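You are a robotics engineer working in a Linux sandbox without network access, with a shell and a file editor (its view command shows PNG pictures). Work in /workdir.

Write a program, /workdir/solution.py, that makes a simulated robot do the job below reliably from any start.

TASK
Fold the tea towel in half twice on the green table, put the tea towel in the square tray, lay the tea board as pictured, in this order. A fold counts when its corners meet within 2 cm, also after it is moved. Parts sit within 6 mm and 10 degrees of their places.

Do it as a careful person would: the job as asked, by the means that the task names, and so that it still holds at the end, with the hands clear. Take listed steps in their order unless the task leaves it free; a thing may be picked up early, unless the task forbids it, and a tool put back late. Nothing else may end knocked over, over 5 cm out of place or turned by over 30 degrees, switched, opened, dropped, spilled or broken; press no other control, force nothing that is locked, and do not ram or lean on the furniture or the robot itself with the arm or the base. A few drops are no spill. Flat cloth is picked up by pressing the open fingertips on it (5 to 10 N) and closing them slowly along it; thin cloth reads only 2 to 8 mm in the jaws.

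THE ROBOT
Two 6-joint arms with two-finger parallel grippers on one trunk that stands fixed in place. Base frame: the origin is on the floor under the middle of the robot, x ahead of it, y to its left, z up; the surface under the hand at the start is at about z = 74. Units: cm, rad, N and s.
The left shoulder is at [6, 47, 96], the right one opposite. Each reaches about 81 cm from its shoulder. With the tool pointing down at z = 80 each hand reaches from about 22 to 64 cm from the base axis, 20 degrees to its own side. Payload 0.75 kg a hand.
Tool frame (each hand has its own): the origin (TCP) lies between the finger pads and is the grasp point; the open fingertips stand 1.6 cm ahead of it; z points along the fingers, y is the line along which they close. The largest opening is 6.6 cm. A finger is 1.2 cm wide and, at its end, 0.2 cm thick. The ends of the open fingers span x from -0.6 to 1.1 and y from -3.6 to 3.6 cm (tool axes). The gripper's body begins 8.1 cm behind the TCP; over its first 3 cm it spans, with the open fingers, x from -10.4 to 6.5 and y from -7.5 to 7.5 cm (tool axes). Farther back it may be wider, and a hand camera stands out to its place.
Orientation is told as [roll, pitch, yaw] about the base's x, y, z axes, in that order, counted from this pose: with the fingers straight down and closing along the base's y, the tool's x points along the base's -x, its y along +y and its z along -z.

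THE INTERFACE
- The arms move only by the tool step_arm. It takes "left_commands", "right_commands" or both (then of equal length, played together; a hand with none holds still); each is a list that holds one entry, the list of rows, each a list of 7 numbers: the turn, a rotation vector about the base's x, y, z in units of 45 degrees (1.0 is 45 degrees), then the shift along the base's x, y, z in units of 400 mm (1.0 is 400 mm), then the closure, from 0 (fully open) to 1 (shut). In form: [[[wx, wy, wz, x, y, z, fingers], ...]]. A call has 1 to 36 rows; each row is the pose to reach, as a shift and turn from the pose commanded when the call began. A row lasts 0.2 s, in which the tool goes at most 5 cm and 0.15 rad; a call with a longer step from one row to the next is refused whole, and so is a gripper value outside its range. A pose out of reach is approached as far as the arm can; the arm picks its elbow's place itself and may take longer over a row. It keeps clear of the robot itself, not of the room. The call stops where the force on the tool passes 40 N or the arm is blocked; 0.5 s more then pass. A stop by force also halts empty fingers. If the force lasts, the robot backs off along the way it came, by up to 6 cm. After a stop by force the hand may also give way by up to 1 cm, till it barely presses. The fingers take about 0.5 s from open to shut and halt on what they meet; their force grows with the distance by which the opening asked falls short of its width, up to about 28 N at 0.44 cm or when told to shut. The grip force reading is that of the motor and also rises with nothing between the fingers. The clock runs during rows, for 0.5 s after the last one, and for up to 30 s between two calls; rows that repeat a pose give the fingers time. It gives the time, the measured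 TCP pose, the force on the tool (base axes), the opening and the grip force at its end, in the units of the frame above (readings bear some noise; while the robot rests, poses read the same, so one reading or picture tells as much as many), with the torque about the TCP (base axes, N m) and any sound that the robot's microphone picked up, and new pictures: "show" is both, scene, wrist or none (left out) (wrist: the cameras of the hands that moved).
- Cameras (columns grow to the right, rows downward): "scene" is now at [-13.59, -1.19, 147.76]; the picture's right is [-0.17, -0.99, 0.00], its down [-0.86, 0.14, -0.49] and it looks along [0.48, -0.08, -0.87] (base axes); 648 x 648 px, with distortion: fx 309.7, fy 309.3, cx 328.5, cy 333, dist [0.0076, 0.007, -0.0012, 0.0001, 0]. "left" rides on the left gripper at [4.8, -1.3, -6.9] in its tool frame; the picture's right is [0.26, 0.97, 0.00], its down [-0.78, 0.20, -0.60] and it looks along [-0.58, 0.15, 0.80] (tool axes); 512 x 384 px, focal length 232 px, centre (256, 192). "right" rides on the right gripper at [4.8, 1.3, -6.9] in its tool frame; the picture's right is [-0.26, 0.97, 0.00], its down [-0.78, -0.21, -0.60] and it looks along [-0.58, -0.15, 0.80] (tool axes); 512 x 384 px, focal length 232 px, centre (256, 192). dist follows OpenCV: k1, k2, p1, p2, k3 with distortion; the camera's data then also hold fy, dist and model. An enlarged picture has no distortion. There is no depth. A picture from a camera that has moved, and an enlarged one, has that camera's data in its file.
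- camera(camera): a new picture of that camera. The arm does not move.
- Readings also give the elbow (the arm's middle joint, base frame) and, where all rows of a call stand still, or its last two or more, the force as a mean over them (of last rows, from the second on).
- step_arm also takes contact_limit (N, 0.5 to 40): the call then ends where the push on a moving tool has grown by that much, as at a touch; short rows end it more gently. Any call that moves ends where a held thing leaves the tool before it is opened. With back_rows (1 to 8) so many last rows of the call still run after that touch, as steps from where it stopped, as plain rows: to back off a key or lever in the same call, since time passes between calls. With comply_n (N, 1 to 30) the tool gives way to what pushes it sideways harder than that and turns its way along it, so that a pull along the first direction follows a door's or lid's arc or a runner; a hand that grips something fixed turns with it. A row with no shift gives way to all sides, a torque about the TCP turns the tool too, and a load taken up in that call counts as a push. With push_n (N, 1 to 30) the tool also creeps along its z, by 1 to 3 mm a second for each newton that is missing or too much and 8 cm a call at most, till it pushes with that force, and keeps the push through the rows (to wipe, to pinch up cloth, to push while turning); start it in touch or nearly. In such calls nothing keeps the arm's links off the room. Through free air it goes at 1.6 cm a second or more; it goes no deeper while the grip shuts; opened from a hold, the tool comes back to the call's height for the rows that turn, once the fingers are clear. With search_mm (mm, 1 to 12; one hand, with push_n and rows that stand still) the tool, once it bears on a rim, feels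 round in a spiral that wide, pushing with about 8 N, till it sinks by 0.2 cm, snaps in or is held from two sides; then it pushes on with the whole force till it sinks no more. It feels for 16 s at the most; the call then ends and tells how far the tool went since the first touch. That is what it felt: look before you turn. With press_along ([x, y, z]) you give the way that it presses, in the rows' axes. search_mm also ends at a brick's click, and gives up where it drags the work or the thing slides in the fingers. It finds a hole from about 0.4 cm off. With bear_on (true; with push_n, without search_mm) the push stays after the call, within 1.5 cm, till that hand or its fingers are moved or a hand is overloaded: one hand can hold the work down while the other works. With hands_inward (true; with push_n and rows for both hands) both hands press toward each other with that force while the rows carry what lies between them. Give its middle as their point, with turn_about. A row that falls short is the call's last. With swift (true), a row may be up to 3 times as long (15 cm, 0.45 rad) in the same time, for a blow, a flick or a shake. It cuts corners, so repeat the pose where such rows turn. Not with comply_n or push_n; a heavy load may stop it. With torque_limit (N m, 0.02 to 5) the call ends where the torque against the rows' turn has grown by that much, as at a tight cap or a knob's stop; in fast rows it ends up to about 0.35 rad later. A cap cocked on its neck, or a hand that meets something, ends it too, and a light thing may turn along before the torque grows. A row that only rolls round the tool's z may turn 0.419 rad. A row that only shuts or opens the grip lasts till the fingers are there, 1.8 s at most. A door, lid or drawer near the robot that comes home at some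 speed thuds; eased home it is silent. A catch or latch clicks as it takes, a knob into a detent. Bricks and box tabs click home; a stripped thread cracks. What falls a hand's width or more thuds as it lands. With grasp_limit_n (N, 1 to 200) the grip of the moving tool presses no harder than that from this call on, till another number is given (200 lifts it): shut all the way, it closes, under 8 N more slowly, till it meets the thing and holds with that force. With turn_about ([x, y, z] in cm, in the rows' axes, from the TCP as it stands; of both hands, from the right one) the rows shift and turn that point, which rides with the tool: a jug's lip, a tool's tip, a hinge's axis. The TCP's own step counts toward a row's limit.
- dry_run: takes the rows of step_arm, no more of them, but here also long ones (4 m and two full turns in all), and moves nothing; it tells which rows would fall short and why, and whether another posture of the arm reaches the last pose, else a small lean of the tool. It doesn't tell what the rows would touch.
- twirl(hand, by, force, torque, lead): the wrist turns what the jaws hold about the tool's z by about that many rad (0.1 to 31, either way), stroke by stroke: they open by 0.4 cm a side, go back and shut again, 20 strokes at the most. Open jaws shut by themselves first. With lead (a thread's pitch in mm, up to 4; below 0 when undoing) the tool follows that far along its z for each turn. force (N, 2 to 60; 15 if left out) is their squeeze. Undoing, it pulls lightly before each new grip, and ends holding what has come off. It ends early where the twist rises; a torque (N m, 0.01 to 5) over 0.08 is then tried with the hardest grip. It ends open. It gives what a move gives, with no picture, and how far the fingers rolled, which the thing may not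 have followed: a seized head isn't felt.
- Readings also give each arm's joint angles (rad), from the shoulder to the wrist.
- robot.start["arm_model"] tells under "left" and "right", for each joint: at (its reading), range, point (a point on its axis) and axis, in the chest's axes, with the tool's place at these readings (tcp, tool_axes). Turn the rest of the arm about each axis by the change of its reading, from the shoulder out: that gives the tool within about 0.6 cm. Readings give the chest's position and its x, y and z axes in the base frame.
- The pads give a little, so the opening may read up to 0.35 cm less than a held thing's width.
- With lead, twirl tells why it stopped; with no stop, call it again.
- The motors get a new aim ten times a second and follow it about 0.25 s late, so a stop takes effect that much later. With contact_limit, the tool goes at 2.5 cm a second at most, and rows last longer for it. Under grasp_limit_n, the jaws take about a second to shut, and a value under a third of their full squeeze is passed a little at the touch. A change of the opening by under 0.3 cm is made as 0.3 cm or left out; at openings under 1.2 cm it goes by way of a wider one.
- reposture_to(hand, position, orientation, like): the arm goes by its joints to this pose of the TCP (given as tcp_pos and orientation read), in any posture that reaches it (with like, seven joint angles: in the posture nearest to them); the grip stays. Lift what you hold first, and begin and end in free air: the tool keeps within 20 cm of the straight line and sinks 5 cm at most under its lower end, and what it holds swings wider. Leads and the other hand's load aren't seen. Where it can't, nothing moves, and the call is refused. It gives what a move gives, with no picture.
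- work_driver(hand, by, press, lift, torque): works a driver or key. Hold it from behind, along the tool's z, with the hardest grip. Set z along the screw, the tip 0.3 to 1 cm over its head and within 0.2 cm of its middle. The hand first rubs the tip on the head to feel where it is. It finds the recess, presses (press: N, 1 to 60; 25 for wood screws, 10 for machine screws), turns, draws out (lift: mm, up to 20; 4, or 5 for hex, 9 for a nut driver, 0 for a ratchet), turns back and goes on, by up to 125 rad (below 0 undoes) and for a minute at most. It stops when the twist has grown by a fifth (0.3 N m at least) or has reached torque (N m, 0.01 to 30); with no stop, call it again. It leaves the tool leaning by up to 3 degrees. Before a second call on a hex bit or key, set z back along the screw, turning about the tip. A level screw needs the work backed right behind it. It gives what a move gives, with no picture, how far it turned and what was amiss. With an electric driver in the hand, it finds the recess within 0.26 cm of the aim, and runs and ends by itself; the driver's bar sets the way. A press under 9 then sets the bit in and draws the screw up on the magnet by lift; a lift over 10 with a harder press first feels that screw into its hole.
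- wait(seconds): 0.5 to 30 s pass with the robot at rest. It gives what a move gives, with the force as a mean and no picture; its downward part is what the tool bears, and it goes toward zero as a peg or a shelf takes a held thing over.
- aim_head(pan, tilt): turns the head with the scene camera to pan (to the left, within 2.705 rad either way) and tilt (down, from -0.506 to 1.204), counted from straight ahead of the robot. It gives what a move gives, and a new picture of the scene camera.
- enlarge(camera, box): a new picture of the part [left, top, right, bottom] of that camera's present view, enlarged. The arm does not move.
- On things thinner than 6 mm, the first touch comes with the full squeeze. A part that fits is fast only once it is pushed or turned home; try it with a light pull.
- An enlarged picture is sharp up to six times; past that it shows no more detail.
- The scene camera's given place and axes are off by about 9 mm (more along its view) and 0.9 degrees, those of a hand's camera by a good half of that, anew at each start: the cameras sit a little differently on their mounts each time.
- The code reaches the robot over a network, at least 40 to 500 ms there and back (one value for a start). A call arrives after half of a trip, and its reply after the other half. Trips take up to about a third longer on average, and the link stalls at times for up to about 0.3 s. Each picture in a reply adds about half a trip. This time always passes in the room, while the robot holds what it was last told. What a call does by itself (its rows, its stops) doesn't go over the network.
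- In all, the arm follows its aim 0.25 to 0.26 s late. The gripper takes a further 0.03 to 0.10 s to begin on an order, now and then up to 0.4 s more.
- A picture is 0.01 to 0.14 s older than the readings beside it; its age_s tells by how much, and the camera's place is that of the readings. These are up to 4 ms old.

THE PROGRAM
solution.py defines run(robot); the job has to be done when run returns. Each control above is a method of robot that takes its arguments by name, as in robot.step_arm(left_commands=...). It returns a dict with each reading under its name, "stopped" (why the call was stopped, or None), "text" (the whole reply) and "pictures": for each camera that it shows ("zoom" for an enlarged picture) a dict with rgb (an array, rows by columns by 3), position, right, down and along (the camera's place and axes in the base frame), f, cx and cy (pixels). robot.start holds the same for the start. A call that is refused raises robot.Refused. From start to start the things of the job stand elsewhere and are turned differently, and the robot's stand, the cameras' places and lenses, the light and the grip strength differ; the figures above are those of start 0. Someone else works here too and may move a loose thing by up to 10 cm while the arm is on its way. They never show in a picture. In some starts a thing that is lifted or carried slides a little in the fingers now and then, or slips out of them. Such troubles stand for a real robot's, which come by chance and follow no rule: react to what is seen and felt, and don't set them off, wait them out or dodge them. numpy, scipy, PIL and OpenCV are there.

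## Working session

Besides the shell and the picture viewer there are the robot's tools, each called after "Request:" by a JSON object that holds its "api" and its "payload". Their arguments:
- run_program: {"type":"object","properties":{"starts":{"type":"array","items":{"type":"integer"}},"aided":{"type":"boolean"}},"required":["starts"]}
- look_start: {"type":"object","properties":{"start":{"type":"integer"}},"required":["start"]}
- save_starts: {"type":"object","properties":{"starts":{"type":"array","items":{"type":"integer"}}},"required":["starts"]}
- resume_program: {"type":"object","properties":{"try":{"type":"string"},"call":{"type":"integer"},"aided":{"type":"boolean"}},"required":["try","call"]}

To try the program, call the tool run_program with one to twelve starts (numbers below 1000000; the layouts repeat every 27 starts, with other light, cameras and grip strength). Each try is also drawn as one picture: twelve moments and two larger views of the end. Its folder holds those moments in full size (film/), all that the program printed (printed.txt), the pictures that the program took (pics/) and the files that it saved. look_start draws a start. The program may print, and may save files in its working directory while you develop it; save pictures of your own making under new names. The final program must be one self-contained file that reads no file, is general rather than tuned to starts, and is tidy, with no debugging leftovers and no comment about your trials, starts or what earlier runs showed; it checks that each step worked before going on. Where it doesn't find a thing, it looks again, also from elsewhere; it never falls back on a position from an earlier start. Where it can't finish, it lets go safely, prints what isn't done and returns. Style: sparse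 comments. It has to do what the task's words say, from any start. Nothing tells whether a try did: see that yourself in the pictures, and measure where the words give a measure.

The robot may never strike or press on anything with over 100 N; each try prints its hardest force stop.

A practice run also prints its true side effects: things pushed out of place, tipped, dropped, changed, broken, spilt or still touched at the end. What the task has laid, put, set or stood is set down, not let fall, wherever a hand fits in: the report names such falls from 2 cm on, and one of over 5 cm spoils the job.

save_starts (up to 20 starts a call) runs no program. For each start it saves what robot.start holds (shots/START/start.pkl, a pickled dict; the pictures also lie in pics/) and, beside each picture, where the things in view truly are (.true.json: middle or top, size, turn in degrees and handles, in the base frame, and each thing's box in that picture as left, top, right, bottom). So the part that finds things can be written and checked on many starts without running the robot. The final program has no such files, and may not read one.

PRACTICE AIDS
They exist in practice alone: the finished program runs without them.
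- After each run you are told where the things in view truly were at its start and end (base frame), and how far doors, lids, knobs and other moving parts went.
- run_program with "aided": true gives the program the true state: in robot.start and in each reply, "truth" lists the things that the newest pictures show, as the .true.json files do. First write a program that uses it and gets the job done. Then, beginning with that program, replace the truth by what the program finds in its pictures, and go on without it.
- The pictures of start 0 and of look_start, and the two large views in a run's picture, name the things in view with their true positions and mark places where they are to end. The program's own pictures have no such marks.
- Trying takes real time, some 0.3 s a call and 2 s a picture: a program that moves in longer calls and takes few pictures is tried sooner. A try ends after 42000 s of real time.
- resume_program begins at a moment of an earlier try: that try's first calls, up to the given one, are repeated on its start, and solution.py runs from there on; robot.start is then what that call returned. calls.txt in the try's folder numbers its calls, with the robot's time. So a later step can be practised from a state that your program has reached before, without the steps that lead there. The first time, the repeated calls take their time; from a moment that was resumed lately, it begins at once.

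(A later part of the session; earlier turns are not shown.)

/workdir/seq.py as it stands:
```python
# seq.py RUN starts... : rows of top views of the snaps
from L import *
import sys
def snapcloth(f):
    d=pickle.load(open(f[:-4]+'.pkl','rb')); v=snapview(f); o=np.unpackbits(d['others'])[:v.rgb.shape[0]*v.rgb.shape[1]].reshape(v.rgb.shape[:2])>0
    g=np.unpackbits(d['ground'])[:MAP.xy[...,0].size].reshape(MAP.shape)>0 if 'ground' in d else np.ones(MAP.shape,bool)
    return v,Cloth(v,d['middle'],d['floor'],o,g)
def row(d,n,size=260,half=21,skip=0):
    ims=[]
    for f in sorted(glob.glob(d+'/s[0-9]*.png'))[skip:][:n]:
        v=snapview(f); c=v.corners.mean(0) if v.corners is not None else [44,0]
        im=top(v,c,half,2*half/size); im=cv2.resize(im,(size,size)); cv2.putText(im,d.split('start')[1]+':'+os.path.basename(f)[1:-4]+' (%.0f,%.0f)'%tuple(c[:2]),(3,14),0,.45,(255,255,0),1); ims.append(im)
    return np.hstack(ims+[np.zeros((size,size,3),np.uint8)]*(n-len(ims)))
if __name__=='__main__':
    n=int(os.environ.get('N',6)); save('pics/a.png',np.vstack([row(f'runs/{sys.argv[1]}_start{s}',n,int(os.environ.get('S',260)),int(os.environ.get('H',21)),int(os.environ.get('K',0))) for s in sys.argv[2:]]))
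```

```bash
cd /workdir && cat src/c_things.py src/f_hands.py
```

```text
# ---------------------------------------------------------------- finding the tea things

@dataclass(frozen=True)
class Kind:
    name: str
    count: int
    outline: tuple  # as (radius, height)
    rims: tuple     # circular edges, as (radius, height)
    face: str       # the tone inside the first rim
    grip: float     # height at which the fingers hold it
    depth: float    # how far the fingertips go past that
    width: float    # between the fingers there
    sink: float     # how deep it sits in its place

    @property
    def radius(self):
        return max(radius for radius, _ in self.outline)

    @property
    def height(self):
        return self.outline[-1][1]

    @property
    def span(self):
        return 6.6 if self is POT else self.radius

    def jaws(self, clearance=1.2):
        """The opening that leaves the fingers clear of it; the pot is held from inside its mouth."""
        return 0.6 if self is POT else min(JAW, self.width + 2 * clearance)


STAND = Kind("cup stand", 3, ((2.85, 0), (2.85, 1.15)), ((2.85, 1.15), (1.83, 1.15)), "clay",
             grip=0.85, depth=0.4, width=5.7, sink=0.3)
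CUP = Kind("cup", 3, ((1.55, 0), (2.45, 1.5), (2.7, 4.0)), ((2.7, 4.0), (2.42, 4.0)), "white",
           grip=3.6, depth=1.4, width=5.4, sink=0.4)
POT = Kind("pot", 1, ((2.5, 0), (3.25, 1.2), (3.4, 2.5), (3.15, 3.6), (2.35, 5.6)), ((2.05, 5.6),), "dark clay",
           grip=5.6, depth=1.3, width=2.2, sink=0.3)
INFUSER = Kind("infuser", 1, ((1.75, 0), (2.4, 3.55)), ((2.4, 3.55), (1.54, 3.55)), "steel",
               grip=3.45, depth=0.8, width=4.8, sink=3.35)
LID = Kind("lid", 1, ((1.4, 0), (2.5, 0.5), (2.5, 0.7), (0.7, 3.0)), ((2.5, 0.7),), "clay",
           grip=2.4, depth=0.65, width=1.4, sink=0.5)
KINDS = (POT, CUP, INFUSER, STAND, LID)
# The centre lines of the pot's handle and spout, as (distance from the axis toward the handle, height, radius).
POT_LIMBS = (np.array([[3.0, 4.35, 0.4], [4.1, 4.55, 0.4], [5.1, 4.75, 0.4], [5.9, 4.3, 0.4], [6.15, 3.3, 0.4],
                       [5.9, 2.4, 0.4], [5.1, 1.95, 0.4], [3.4, 1.65, 0.4]]),
             np.array([[-3.4, 2.7, 0.8], [-4.6, 3.2, 0.65], [-5.2, 4.2, 0.45], [-5.55, 5.0, 0.35]]))
CIRCLE = heading(np.linspace(0, 2 * np.pi, 72, endpoint=False))


@dataclass(eq=False)
class Thing:
    kind: Kind
    foot: np.ndarray
    yaw: float = 0.0
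    proof: float = 0.0


def fill_hull(mask, pixels, value=1):
    hull = cv2.convexHull(np.round(np.reshape(pixels, (-1, 2))).astype(np.int32))
    cv2.fillConvexPoly(mask, hull, value)
    return mask


def silhouette(view, thing):
    mask = np.zeros(view.rgb.shape[:2], np.uint8)
    fill_hull(mask, view.project(thing.foot + np.vstack([at(r * CIRCLE, z) for r, z in thing.kind.outline])))
    for limb in POT_LIMBS if thing.kind is POT else ():
        points = thing.foot + at(limb[:, :1] * heading(thing.yaw), limb[:, 1])
        discs = view.project(points)[:, None] + (limb[:, 2] * view.pixels_per_cm(points))[:, None, None] * CIRCLE
        for k in range(len(limb) - 1):
            fill_hull(mask, discs[k:k + 2])
    return mask


def fit_rims(view, kind, guess, reach):
    """The foot near a guess at which a kind's rims show best, and the share of them that shows."""
    step, n = 0.04, int(reach / 0.04)
    half = n + int(kind.rims[0][0] / step) + 3
    grid = Grid(guess[:2] - half * step, guess[:2] + (half + 0.5) * step, step)
    pixel = 1 / step / view.pixels_per_cm(guess)
    blur = max(0.7, 0.6 * pixel)
    plane = cv2.GaussianBlur(grid.rectify(view, view.levels, guess[2] + kind.rims[0][1]), (0, 0), blur)
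    dx, dy = (slope * np.float32(np.hypot(blur, 1.2 * pixel)) for slope in np.gradient(plane, axis=(0, 1)))
    xx, xy, yy = (dx * dx).sum(-1), (dx * dy).sum(-1), (dy * dy).sum(-1)
    votes = []
    for radius, _ in kind.rims:
        for c, s in CIRCLE.tolist():
            i, j = round(half - n + radius * c / step), round(half - n + radius * s / step)
            window = np.s_[i:i + 2 * n + 1, j:j + 2 * n + 1]
            across = np.abs(c * c * xx[window] + 2 * c * s * xy[window] + s * s * yy[window])
            edge = np.maximum(np.sqrt(across) - 2 * np.sqrt(np.abs(xx[window] + yy[window] - across)), 0)
            votes.append(edge / (edge + 0.08))
    score = cv2.GaussianBlur(np.mean(votes, 0), (0, 0), 1.0)
    i, j = np.unravel_index(np.argmax(score), score.shape)
    return guess + [(i - n) * step, (j - n) * step, 0], np.mean(np.array(votes)[:, i, j] > 0.25)


def pot_yaw(view, foot):
    pixel, pad = view.project(foot + 3 * UP), 9 * view.pixels_per_cm(foot)
    (left, top), (right, bottom) = np.maximum(pixel - pad, 0).astype(int), (pixel + pad).astype(int)
    part = View(view.rgb[top:bottom, left:right], view.f, view.centre - [left, top], view.position, view.axes)
    red, light, blue = np.moveaxis(view.levels[top:bottom, left:right], -1, 0)
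    worth = np.clip((red + blue - 2 * light - 0.22) / 0.15, -1, 1) * (red - light > 0.2) - (red - light < 0.1)

    def best(yaws):
        return max(yaws, key=lambda yaw: (worth * silhouette(part, Thing(POT, foot, yaw))).sum())

    return best(best(np.radians(np.arange(0, 360, 5))) + np.radians(np.arange(-4, 5)))


def find(view, kind, low, high, floor):
    """Things of a kind that stand at a height within a box, the best shown first."""
    grid = Grid(np.subtract(low, 4), np.add(high, 4), 0.2)
    edge, height = kind.rims[0]
    face = grid.rectify(view, view.tones[kind.face], floor + height)
    match = grid.ring_mean(face, 0, edge - 0.25) - 0.65 * grid.ring_mean(face, edge + 0.3, edge + 1.0)
    match = cv2.GaussianBlur(match, (0, 0), 1.5) * np.all((grid.xy >= low) & (grid.xy <= high), -1)
    found = []
    for _ in range(15):
        if match.max() < 0.4:
            break
        guess = at(grid.peak(match), floor)
        match[norm(grid.xy - guess[:2]) < 3.0] = 0
        foot, proof = fit_rims(view, kind, guess, 0.8)
        if proof > 0.4:
            found.append(Thing(kind, foot, pot_yaw(view, foot) if kind is POT else 0.0, proof))
    return sorted(found, key=lambda thing: -thing.proof)


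# ---------------------------------------------------------------- moving the tea things

CRUISE = TABLE + 13.5
LOOK_BACK = 6.5


def other(hand):
    return HANDS[1 - HANDS.index(hand)]


class Porter:
    """Picks up the tea things and sets them down."""

    def __init__(self, rig, scene):
        self.rig, self.scene = rig, scene

    def options(self, thing, place, room=None):
        """Grasp costs for a thing as if it stood at a place."""
        under = [laid for laid in self.scene.laid if norm((laid.foot - place.foot)[:2]) < 1.5]
        room = room or Room(self.scene.heights([thing, *under]))
        return {hand: grasp_costs(hand, place, room) for hand in HANDS}

    def free_spots(self, thing, cost, count):
        """The best places for a thing on the bare table, by a map of costs."""
        span = thing.kind.span
        gap = MAP.distance_to(self.scene.heights([thing]) > TABLE) - span
        cost = cost + 4 * np.maximum(2.6 - gap, 0) ** 2
        cost[(gap < 1.4) | (MAP.distance_to(~self.scene.ground) < thing.kind.radius + 2.8)] = np.inf
        for _ in range(count):
            if cost.min() == np.inf:
                return
            xy = MAP.peak(-cost)
            yield Thing(thing.kind, at(xy, TABLE), thing.yaw)
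            cost[norm(MAP.xy - xy) < 3.5] = np.inf

    def stepping_stones(self, thing, taking, setting):
        """Stops on the table on the way to a place, each with the cost of the whole way and the plan to get there."""
        room = Room(self.scene.heights([thing]))
        takers = [hand for hand in HANDS if np.isfinite(taking[hand]).any()]
        if not takers:
            return
        far = [np.min([norm(MAP.xy - SHOULDER[hand][:2]) for hand in hands], 0) for hands in (takers, ["right"])]
        cost = sum(np.abs(np.clip(reach, 40, 54) - reach) for reach in far) + 0.05 * norm(MAP.xy - thing.foot[:2])
        for spot in self.free_spots(thing, cost, 10):
            there = self.options(thing, spot, room)
            for steps in range(0, len(YAWS), 2) if thing.kind is POT else [0]:
                turned = {hand: np.roll(costs, -steps, 1) for hand, costs in there.items()}
                first, second = best_plan(thing.kind, taking, turned), best_plan(thing.kind, turned, setting)
                stop = Thing(thing.kind, spot.foot, spot.yaw + YAWS[steps])
                yield first.cost + second.cost + 0.03 * norm(spot.foot - thing.foot) + 1.0, stop, first

    def workable(self, thing, place, plan):
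        return plan.cost < np.inf and all(strain(plan.hand, position, axes) < 1.1
                                          for position, axes, _ in carry_route(self.scene, thing, place, plan))

    def next_leg(self, thing, place):
        """Where a thing goes next on its way to a place, and by which plan; None if there is no way."""
        taking, setting = self.options(thing, thing), self.options(thing, place)
        direct = best_plan(thing.kind, taking, setting)
        if direct.cost < 3.5 and self.workable(thing, place, direct):
            return place, direct
        legs = [(direct.cost, place, direct), *self.stepping_stones(thing, taking, setting)]
        for cost, stop, plan in sorted(legs, key=lambda leg: leg[0])[:60]:
            if cost < np.inf and self.workable(thing, stop, plan):
                return stop, plan
        return None

    def fly(self, hand, position, axes, opening):
        """Bring an empty hand to a pose from above, with the other hand out of the way."""
        rig = self.rig
        if norm(rig.position(other(hand)) - PARK[other(hand)]) > 5:
            rig.park([other(hand)])
        here, top = rig.position(hand), max(CRUISE, position[2] + 1.5)
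        way = [(at(here, top), None, None)] if here[2] < top - 1 else []
        rig.move({hand: way + [(at(position, top), axes, opening), (position, None, None)]})

    def observe(self, hand, thing):
        """A thing as the hand's camera sees it near where it should be, or None."""
        kind = thing.kind
        view = self.rig.look(hand, thing.foot + kind.rims[0][1] * UP, kind.span + 1.5)
        foot, proof = fit_rims(view, kind, thing.foot, 1.2)
        return Thing(kind, foot, pot_yaw(view, foot) if kind is POT else 0.0, proof) if proof > 0.55 else None

    def approach(self, hand, position, axes, back, entry, tolerance):
        """Come to a pose against the direction back, lined up before the last stretch, the entry."""
        rig = self.rig
        for attempt in range(3):
            for gap in (1.3, 0.7, 0.3):
                if rig.go(hand, position + (entry + gap) * back, axes, rows=2, speed=2.0):
                    return False
                error = rig.position(hand) - position - (entry + gap) * back
                lined_up = norm(np.cross(error, back)) < tolerance * (1 + attempt / 2 + (gap < 0.5) / 2)
                if lined_up and gap < 1 and abs(error @ back) < 0.25:
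                    break
            if lined_up:
                break
            rig.go(hand, position + (entry + 2.2) * back, axes)
        else:
            return False
        for gap in (entry / 2, 0.0) if entry > 2 else (0.0,):
            if rig.go(hand, position + gap * back, axes, rows=2, speed=0.7):
                return False
        if (rig.position(hand) - position) @ back > 0.15:
            rig.go(hand, position, axes)
        return abs((rig.position(hand) - position) @ back) < 0.45

    def let_go(self, hand, kind):
        position, axes = self.rig.pose(hand)
        self.rig.move({hand: [(None, None, kind.jaws(0.6))] * 2 + [
            (position - 2 * axes[:, 2], None, None), (position - LOOK_BACK * axes[:, 2], None, kind.jaws())]}, rows=2)

    def holds(self, hand, kind):
        return -0.75 < self.rig.opening(hand) - kind.width < 0.45

    def take(self, thing, plan):
        rig, hand, kind = self.rig, plan.hand, thing.kind
        yaw = thing.yaw + plan.taking
        position, axes = grasp_pose(thing, plan.lean, yaw)
        self.fly(hand, position - LOOK_BACK * axes[:, 2], axes, kind.jaws())
        seen = self.observe(hand, thing)
        if seen is None:
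            return False
        thing.foot = seen.foot
        position, axes = grasp_pose(thing, plan.lean, yaw)
        entry = kind.height - kind.grip + kind.depth + kind.radius * np.sin(plan.lean) / 2
        if self.approach(hand, position, axes, -axes[:, 2], entry, 0.2):
            rig.move({hand: [(None, None, kind.width + 1.0 if kind is POT else 0.0)] * 2}, grasp_limit_n=20)
            if self.holds(hand, kind):
                return True
        self.let_go(hand, kind)
        return False

    def in_hand(self, hand, kind, foot):
        """Where a held thing's foot really is, given where it should be."""
        view = self.rig.look(hand, foot + kind.rims[0][1] * UP, kind.rims[0][0] + 1.0)
        seen, proof = fit_rims(view, kind, foot, 0.7)
        return seen if proof > 0.4 else foot

    def carry(self, thing, place, plan):
        """Take a thing to a place. Tells whether it was seen there in the end; the scene is kept up to date."""
        rig, hand, kind = self.rig, plan.hand, thing.kind
        if not self.take(thing, plan):
            return False
        position, axes = rig.pose(hand)
        offset = axes.T @ (thing.foot - position) * [1, 0, 1]
        seated = place.foot[2] > TABLE
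        entry, drop = kind.sink * seated, 0.6 * (kind is INFUSER and seated)
        route = carry_route(self.scene, thing, place, plan)
        goal, axes = grasp_pose(place, plan.lean, place.yaw + plan.setting)
        hover = goal + (entry + 2.2) * UP
        route += [(at(hover, max(hover[2] + 0.8, route[-1][0][2])), None, None), (hover, None, None)]
        done = not rig.move({hand: route[:1] + route}, speed=3.4) and self.holds(hand, kind)
        if done:
            if seated:
                position, held = rig.pose(hand)
                offset = held.T @ (self.in_hand(hand, kind, position + held @ offset) - position)
            goal = place.foot + drop * UP - axes @ offset
            done = self.approach(hand, goal, axes, UP, entry - drop, 0.12 if seated else 0.6)
        self.let_go(hand, kind)
        seen = self.observe(hand, place) if done else None
        if seen is not None:
            thing.foot, thing.yaw = seen.foot, seen.yaw
        return seen is not None

    def bring(self, thing, place):
        """Carry a thing to a place, by stops on the table if need be."""
        for _ in range(4):
            leg = self.next_leg(thing, place)
            if leg is None or not self.carry(thing, *leg):
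                return False
            if leg[0] is place:
                return True
        return False

    def ease(self, thing):
        return min(costs.min() for costs in self.options(thing, thing).values())

    def set_aside(self, thing, keep_out):
        """Move a thing to a free spot of the table outside an area."""
        taking, room = self.options(thing, thing), Room(self.scene.heights([thing]))
        takers = [hand for hand in HANDS if np.isfinite(taking[hand]).any()]
        if not takers:
            return False
        reach = np.min([norm(MAP.xy - SHOULDER[hand][:2]) for hand in takers], 0)
        margin = MAP.distance_to(keep_out) - thing.kind.span
        cost = np.abs(np.clip(reach, 28, 56) - reach) + 0.05 * norm(MAP.xy - thing.foot[:2]) + np.maximum(4 - margin, 0)
        legs = []
        for rank, spot in enumerate(self.free_spots(thing, np.where(margin > 0.5, cost, np.inf), 10)):
            plan = best_plan(thing.kind, taking, self.options(thing, spot, room))
            legs.append((plan.cost + 0.3 * rank, spot, plan))
        for _, spot, plan in sorted(legs, key=lambda leg: leg[0]):
            if self.workable(thing, spot, plan):
                return self.carry(thing, spot, plan)
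        return False

    def make_way(self, thing):
        """Move the nearest neighbour that can be taken away from a thing that cannot."""
        for neighbour in sorted(self.scene.loose, key=lambda near: norm(near.foot - thing.foot))[1:4]:
            if self.ease(neighbour) < np.inf:
                return self.set_aside(neighbour, norm(MAP.xy - thing.foot[:2]) < 13)
        return False

    def standing_in(self, area):
        gap = MAP.distance_to(area)
        return [thing for thing in self.scene.loose if gap[MAP.index(thing.foot)] < thing.kind.span - 0.3]

    def clear(self, area):
        """Take the tea things off an area of the table."""
        for _ in range(16):
            inside = self.standing_in(area)
            if not inside:
                return
            thing = min(inside, key=self.ease)
            if self.ease(thing) < np.inf:
                self.set_aside(thing, area)
            elif not self.make_way(thing):
                return
            self.scene.survey()

    def search(self):
        """Look over the table with the hands' cameras for things that the head does not see."""
        for hand, side in (("right", -1), ("left", 1)):
            for x, y in ((30, 22), (30, 52), (48, 50), (48, 20), (36, 0)):
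                if not any(self.scene.missing(kind) for kind in KINDS):
                    return
                position = np.array([x, side * y, TABLE + 27])
                self.fly(hand, position, facing(position, at([x + 18, side * y], TABLE), 0.65, 0.0), JAW)
                view = self.rig.calibrated(hand, self.rig.raw_look(hand, position - 27 * UP, 60))
                self.scene.spot(view, [x - 5, side * y - 22], [x + 38, side * y + 22])

    def lay(self, kind, place_now):
        """Put a thing of a kind in its place on the board, and see that it sits there."""
        scene = self.scene
        for _ in range(7):
            scene.survey()
            if not any(thing.kind is kind for thing in scene.loose):
                self.search()
            place = place_now()
            choice = [(self.ease(thing) + 0.03 * norm(thing.foot - place.foot), thing)
                      for thing in scene.loose if thing.kind is kind]
            if not choice:
                continue
            cost, thing = min(choice, key=lambda entry: entry[0])
            if cost == np.inf:
                self.make_way(thing)
                continue
            for slack in (1.0, 1.3, 1.6):
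                if not self.bring(thing, place):
                    break
                if norm((thing.foot - place.foot)[:2]) < 0.25 * slack and abs(wrap(thing.yaw - place.yaw)) < 0.08 * slack:
                    scene.loose.remove(thing)
                    scene.laid.append(thing)
                    return thing
        raise Trouble(f"a {kind.name} could not be put in its place")

    def lay_board(self):
        scene = self.scene
        rings = sorted(STAND_RINGS, key=lambda ring: -norm(on_board(scene.board, ring) - SHOULDER["right"][:2]))
        stands = [self.lay(STAND, lambda: Thing(STAND, at(on_board(scene.board, ring), DECK))) for ring in rings]
        for stand in stands:
            self.lay(CUP, lambda: Thing(CUP, stand.foot + 0.8 * UP))
        pot = self.lay(POT, lambda: Thing(POT, at(on_board(scene.board, POT_RING), DECK), scene.board[2]))
        self.lay(INFUSER, lambda: Thing(INFUSER, pot.foot + 2.25 * UP))
        self.lay(LID, lambda: Thing(LID, pot.foot + 5.3 * UP))
```

```bash
cd /workdir && cat exp/dev.py exp/t3.py exp/e13.py; cat build.sh; cat lg.sh; cat r.sh
```

```text
import pickle, time, sys
np.set_printoptions(linewidth=200,suppress=True,precision=2)
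_log=open('log.txt','w'); _t0=time.time()
def log(*a): print(*a,file=_log,flush=True)
class Spy:
    def __init__(s,robot): s._r=robot; s.start=robot.start; s.Refused=robot.Refused; s.n=0; s.truth={}; s.t=0; s._note(robot.start)
    def _note(s,r):
        s.t=r.get('time_s',s.t)
        if r.get('truth'):
            s.things=r['truth']; s.truth.update({t['name']:t for t in r['truth']})
    def __getattr__(s,k):
        f=getattr(s._r,k)
        def g(**kw):
            r=f(**kw); s.n+=1; s._note(r)
            if r.get('stopped'): log('   [call',s.n,'stopped]',r['stopped'][:90])
            return r
        return g
def say(rig,h,tag=''):
    l=rig.reading; p,R=rig.pose(h)
    log(f'#{rig.robot.n} t={rig.robot.t} rt={time.time()-_t0:.0f}',tag,h,p,lean_and_yaw(h,p,R),'F',l[h+'_ft_force'],'open',l[h+'_opening'],l[h+'_grip_force'])
_adj=adjust
def adjust(rig,s,b):
    b,m=_adj(rig,s,b); log('adjust',b,[c[0][0] for c in s],m); return b,m
def dump_cal(rig,board,**kw):
    pickle.dump(dict(errors=rig.errors,head=rig.head_errors,board=board,mount=rig.mount,lens=rig.lens['scene'].__dict__,**kw),open('calib.pkl','wb'))
import functools, traceback
def trace(cls,*names):
    for name in names:
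        def wrapit(f,name=name):
            @functools.wraps(f)
            def g(self,*a,**k):
                def sh(x):
                    if isinstance(x,Thing): return f'{x.kind.name}{x.foot}y{x.yaw:.2f}p{x.proof:.2f}'
                    if isinstance(x,Kind): return x.name
                    if isinstance(x,Cloth): return ''
                    if isinstance(x,Plan): return f'<{x.hand} c{x.cost:.1f} l{np.degrees(x.lean):.0f} {np.degrees(x.taking):.0f}>{np.degrees(x.setting):.0f}>'
                    if isinstance(x,np.ndarray): return str(x) if x.size<9 else '.'
                    if isinstance(x,(tuple,list)): return '('+','.join(map(sh,x))+')'
                    if callable(x): return 'f'
                    if isinstance(x,float): return f'{x:.2f}'
                    return str(x)[:60]
                rb=self.rig.robot; pre=' '.join(map(sh,a)); n0=rb.n
                r=f(self,*a,**k)
                log(f'#{n0}-{rb.n} t={rb.t} rt={time.time()-_t0:.0f} {name} {pre} -> {sh(r)}')
                return r
            return g
        setattr(cls,name,wrapit(getattr(cls,name)))
def begin(robot):
    robot=Spy(robot); rig=Rig(robot); rig.park(); rig.aim_head(-0.08,0.87); pano=rig.raw_panorama(); board=calibrate(rig,pano)
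    scene=Scene(rig,board,rig.calibrated('scene',pano)); dump_cal(rig,board,pano=pano.__dict__)
    log('scene',board,scene.tray,[(t.kind.name,t.foot[:2],round(t.proof,2)) for t in scene.loose])
    b=robot.truth.get('bamboo tea board'); robot.gauge=np.array(b['centre'][:2])-board[:2] if b else np.zeros(2); log('gauge',robot.gauge)
    return robot,rig,scene
KN={'cup stand':'cup stand','cup':'celadon cup','pot':'small clay pot','infuser':'steel infuser','lid':'clay lid'}
def true_of(rig,scene,kind,foot):
    T=[t for t in getattr(rig.robot,'things',[]) if t['name']==KN[kind.name]]
    if not T: return None
    t=min(T,key=lambda t:norm(np.array(t['centre'][:2])-foot[:2]))
    return np.r_[np.array(t['centre'][:2])-rig.robot.gauge,t['foot_top_z'][0]],t.get('tilt')
def watch_porter():
    trace(Porter,'approach','take','carry','lay','set_aside','search')
    for name in ('observe','in_hand'):
        def w(f,name=name):
            def g(self,hand,a,*b):
                r=f(self,hand,a,*b); kind=a if b else a.kind; exp=b[0] if b else a.foot; got=r if b else (r.foot if r else None)
                t=true_of(self.rig,self.scene,kind,exp)
                log(f'   #{self.rig.robot.n} {name} {kind.name} exp',exp,'seen-exp',None if got is None else got-exp,'true-exp',t and t[0]-exp,'tilt',t and t[1],'' if b or not r else f'proof {r.proof:.2f} yaw {r.yaw:.2f}','open',self.rig.opening(hand))
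                return r
            return g
        setattr(Porter,name,w(getattr(Porter,name)))
    def wg(f):
        def g(self,hand,position=None,axes=None,opening=None,**k):
            r=f(self,hand,position,axes,opening,**k)
            if position is not None: log('      go',position,'err',self.position(hand)-position)
            return r
        return g
    Rig.go=wg(Rig.go)
def final_report(rig,scene):
    rig.park(); rig.look('scene',at(scene.board,TABLE),22); T=rig.robot.things
    b=[t for t in T if 'tea board' in t['name']][0]; B=np.array([*b['centre'][:2],np.radians(b['yaw'])])
    for t in T:
        if t['name'] in KN.values():
            p=(np.array(t['centre'][:2])-B[:2])@rz(B[2])[:2,:2]; R=np.vstack([POT_RING,STAND_RINGS]); d=(p-R)[np.argmin(norm(p-R))]
            log('FINAL',t['name'],d,'off %.2f'%norm(d),t['foot_top_z'],'tilt',t['tilt'],'yaw',t['yaw']-b['yaw'] if 'pot' in t['name'] else '')
def save_state(rig,scene,name='state',**kw):
    d=dict(rig={k:v for k,v in rig.__dict__.items() if k not in('robot','reading','lens')},lens={k:dict(rgb=v.rgb,f=v.f,centre=v.centre,position=v.position,axes=v.axes) for k,v in rig.lens.items()},
      scene={k:v for k,v in scene.__dict__.items() if k not in('rig','view','loose','laid')},loose=[(KINDS.index(t.kind),t.foot,t.yaw,t.proof) for t in scene.loose],laid=[(KINDS.index(t.kind),t.foot,t.yaw,t.proof) for t in scene.laid],gauge=rig.robot.gauge,n=rig.robot.n,**kw)
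    rig.reading=rig.robot.wait(seconds=0.5); d['n']=rig.robot.n
    pickle.dump(d,open(name+'.pkl','wb')); log('STATE',name,'call',rig.robot.n,'t',rig.robot.t)
def load_state(robot,path):
    d=pickle.load(open(path,'rb')); robot=Spy(robot); robot.n=d['n']; robot.gauge=d['gauge']
    rig=Rig.__new__(Rig); rig.__dict__.update(d['rig']); rig.robot=robot; rig.reading=robot.start; rig.lens={k:View(**v) for k,v in d['lens'].items()}
    scene=Scene.__new__(Scene); scene.__dict__.update(d['scene']); scene.rig=rig
    scene.loose,scene.laid=[[Thing(KINDS[k],f,y,p) for k,f,y,p in d[n]] for n in('loose','laid')]
    return robot,rig,scene
def towel_truth(rig):
    t=rig.robot.truth['tea towel']; return np.array(t['own_corners'])-at(rig.robot.gauge,0.)
def snap(rig,c,tag='',margin=21,z=TABLE,cam='scene'):
    v=rig.look(cam,at(c,z),margin); t=rig.robot.truth.get('tea towel',{})
    cv2.imwrite(f's{rig.robot.n:03d}_{tag}.png',v.rgb[...,::-1]); pickle.dump(dict(f=v.f,centre=v.centre,position=v.position,axes=v.axes,green=v.green,corners=towel_truth(rig)),open(f's{rig.robot.n:03d}_{tag}.pkl','wb'))
    log(f'#{rig.robot.n} t={rig.robot.t} rt={time.time()-_t0:.0f} SNAP {tag}',np.round(towel_truth(rig),1).tolist(),'open',t.get('lies_open'),'top',t.get('top_z'),'jaws',[rig.opening(h) for h in HANDS]); return v
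def fingers(rig,h):
    p,a=rig.pose(h); o=rig.opening(h)/2
    return np.round([p+a@(PAD+[0,s*o,0])-[0,0,TABLE] for s in (1,-1)],2).tolist()
def watch_folder(detail=False):
    trace(Folder,'fetch','coax','unpinch','spread_by_one','stretch','trail','put_down','fold_once','fold_again','to_tray','lies_flat')
    def wrapm(name,after,before=None):
        f=getattr(Folder,name)
        def g(self,*a,**k):
            if before: before(self,*a)
            r=f(self,*a,**k); after(self,r,*a); return r
        setattr(Folder,name,g)
    def after_pinch(self,r,grips,*a):
        log(f'#{self.rig.robot.n} t={self.rig.robot.t} pinch',r,[(h,g.xy,round(np.degrees(g.yaw)),round(np.degrees(g.pitch)),'tip-aim',self.tips(h)-at(g.xy,TABLE),self.rig.opening(h)) for h,g in grips.items()])
    wrapm('pinch',after_pinch)
    def after_plan(self,r,cloth): log('   plan',round(float(next(cloth.pairs())[0]),1),r and r[1:])
    wrapm('plan_spreading',after_plan)
    if detail:
        def mid(self): 
            hs=[h for h in HANDS if self.tips(h)[2]<TABLE+25] or HANDS; return np.mean([self.tips(h) for h in hs],0)
        def sn(self,tag): m=mid(self); snap(self.rig,m[:2],tag,13,max(TABLE,m[2]-6))
        def after_follow(self,r,steps):
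            log('      follow',r,[(h,self.tips(h)-[0,0,TABLE],'err',self.rig.position(h)-p[0]) for h,p in steps[-1].items()])
            if len(steps)>1: sn(self,'f')
        wrapm('follow',after_follow)
        wrapm('press',lambda self,r,grips,*a:log('      pressed',[(h,self.tips(h)-at(g.xy,TABLE)) for h,g in grips.items()]))
    def look(self,points,margin=3.0,floor=TABLE):
        rig=self.rig; view=rig.look("scene",at(points,floor),margin); t=rig.robot.truth.get('tea towel',{})
        n=f's{rig.robot.n:03d}'; cv2.imwrite(n+'.png',view.rgb[...,::-1]); tr=towel_truth(rig) if t else None
        pickle.dump(dict(f=view.f,centre=view.centre,position=view.position,axes=view.axes,green=view.green,corners=tr,floor=floor,ground=np.packbits(self.scene.ground),middle=(np.min(points,0)+np.max(points,0))/2,others=np.packbits(grown(self.scene.pixels_of_things(view),3))),open(n+'.pkl','wb'))
        log(f'#{rig.robot.n} t={rig.robot.t} rt={time.time()-_t0:.0f} SNAP',None if tr is None else np.round(tr-[0,0,TABLE],1).tolist(),'top',t.get('top_z'))
        return Cloth(view,(np.min(points,0)+np.max(points,0))/2,floor,grown(self.scene.pixels_of_things(view),3),self.scene.ground)
    Folder.look=look
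def flaws(cl,w,l):
    try: log('   flaws',cl.flaws(w,l),'corners',cl.corners.tolist() and np.round(cl.corners,1).tolist())
    except Trouble as e: log('   flaws',e)
def mism(rig):
    c=towel_truth(rig); return np.round(np.sort(cdist(c,c)[np.triu_indices(4,1)]),1).tolist()
def resume(robot,path,detail=True):
    d=pickle.load(open(path,'rb')); robot,rig,scene=load_state(robot,path); watch_folder(detail)
    F=Folder.__new__(Folder); F.rig,F.scene,F.porter=rig,scene,Porter(rig,scene); F.place=d['place']; F.home=F.place-2.3*AHEAD; F.zone=within(at(F.place,0.),FOLDING_SIZE,MAP.xy); F.map_room()
    return robot,rig,scene,F
import os
def rel(rig):
    c=towel_truth(rig); return np.round(c-c[np.argmin(c[:,2])],1).tolist()
def wrist_snap(F,xy,floor,tag):
    rig=F.rig; p=holding('left',xy,floor-TABLE+10,bearing('left',xy))
    rig.move({'left':[(p[0]+5*UP,p[1],JAW),(*p,None)]}); snap(rig,xy,tag,7,floor,'left'); rig.park()
def true_step(rig):
    t=rig.robot.truth['tea towel']; c=towel_truth(rig); mid=np.array(t['centre'][:2])-rig.robot.gauge
    return c,mid
def run(robot):
    global INSET
    robot,rig,scene=begin(robot); watch_folder(); trace(Porter,'set_aside')
    F=Folder(rig,scene,Porter(rig,scene)); 
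    INSET=3.6 if int(robot.truth['tea towel']['own_corners'][0][0]*10)%2 else 2.1
    log('zone',F.place,os.getcwd(),'INSET',INSET); print('INSET',INSET)
    prep=F.prepare; k=[0]
    def prepare(area=False):
        cl=prep(area); k[0]+=1; save_state(rig,scene,f'st{k[0]}',place=F.place); flaws(cl,TOWEL,TOWEL)
        if 6<k[0]<10 and not F.lies_flat(cl,2.0): raise Trouble('enough')
        return cl
    F.prepare=prepare
    pd=F.plan_drawing; last={}
    def plan_drawing(m,o,hasty=False):
        r=pd(m,o,hasty)
        if not hasty: last['on']=r[4]; log('   drawing',r[0],r[1],r[4])
        return r
    F.plan_drawing=plan_drawing
    try:
        cl=F.spread(); print('flat after',k[0]-1); log('white near',cl.whiteness(-AHEAD),cl.middle_line())
        if F.fold_once(cl):
            k[0]=10; cl=F.prepare(); flaws(cl,TOWEL/2,TOWEL); print('fold1',mism(rig)[:2]); log('white near',cl.whiteness(-AHEAD),cl.middle_line())
            if F.fold_again(cl):
                cl=F.prepare(); flaws(cl,TOWEL/2,TOWEL/2); print('fold2',mism(rig)[-1],rel(rig))
                if F.to_tray(cl):
                    snap(rig,scene.tray[:2],'tray',14); print('tray',mism(rig)[-1],rel(rig)); save_state(rig,scene,'tray',place=F.place,on=last['on'])
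                    for i in range(2):
                        c=towel_truth(rig); wrist_snap(F,(c[:,:2].mean(0)+scene.tray[:2])/2,TRAY_FLOOR,'w')
                        c=towel_truth(rig); out=-last['on']; d=c[:,:2]@out; top=np.argmin(d); step=d.max()-d[top]
                        if not 1.3<step<3.6: break
                        side=left_of(out)*np.sign(left_of(out)@(scene.tray[:2]-c[top,:2]))
                        F.coax(c[top,:2]+step*out+2.2*side,out,step,TRAY_FLOOR); snap(rig,scene.tray[:2],'tray',14); print('coax',mism(rig)[-1],rel(rig))
    except Trouble as e: print('trouble',e)
    except Exception: log(traceback.format_exc()); print('crash')
#!/bin/bash
# build.sh            -> final; build.sh exp/eN.py -> with dev hooks
cd /workdir
if [ -z "$1" ]; then cat src/*.py > solution.py; else cat src/*.py exp/dev.py "$@" > solution.py; fi
python3 -c "import ast;ast.parse(open('solution.py').read())"
#!/bin/bash
# lg.sh RUN start...
r=$1; shift
for s in "$@"; do echo == $s; grep -v -e adjust -e '^scene' -e gauge -e STATE -e set_aside -e lies_flat ${X:+-e "$X"} runs/${r}_start$s/log.txt | sed 's/array//g; s/np.float64//g; s/np.True_/T/; s/np.False_/F/; s/ rt=[0-9]*//; s/  */ /g' | cut -c1-${W:-200}; done
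#!/bin/bash
# show the newest run: log + montage of snaps
d=$(ls -d runs/[0-9]* | sort | tail -1); n=$(basename $d); date +%H:%M; ./lg.sh ${n%_start*} ${n#*_start}; python3 mont.py pics/a.png ${1:-3} ${2:-450} $(ls $d/s[0-9]*.png | tail -n +${3:-2})
```

```bash
cd /workdir; ls runs | tail -30; cat an60.py
```

```text
050_start14
051_start14
052_start14
053_start14
054_start14
055_start14
056_start14
057_start14
058_start14
059_start14
060_start0
060_start1
060_start14
060_start18
060_start21
060_start23
060_start24
060_start3
060_start4
060_start5
060_start7
060_start9
061_start7
062_start7
063_start4
064_start4
064_start5
065_start14
066_start14
067_start14
from seq import *
run=sys.argv[1]
for d in sorted(glob.glob(f'runs/{run}_start*')):
    for f in sorted(glob.glob(d+'/s[0-9][0-9][0-9].png')):
        v,c=snapcloth(f)
        if c.area<520: continue
        try: sides,stray,lack=c.flaws(TOWEL,TOWEL)
        except Trouble: print(f,'no sides'); continue
        T=v.corners; tips=c.tips; P=np.array([c.outline[i] for i,_,_ in tips]); 
        k=np.argmin(cdist(c.corners,P),1); m=np.array([tips[j][2] for j in k]); j=np.argmin(cdist(P[k],T[:,:2]),1); e=norm(P[k]-T[j,:2])
        print(f[5:].replace('_start',':'),'A%.2f'%(c.area/TOWEL**2),'sides',np.round(sides,1),'stray %.1f lack %.1f'%(stray,lack),'match',np.round(m,2),'err',np.round(e,1),'z',np.round(T[j,2]-TABLE,1))
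```

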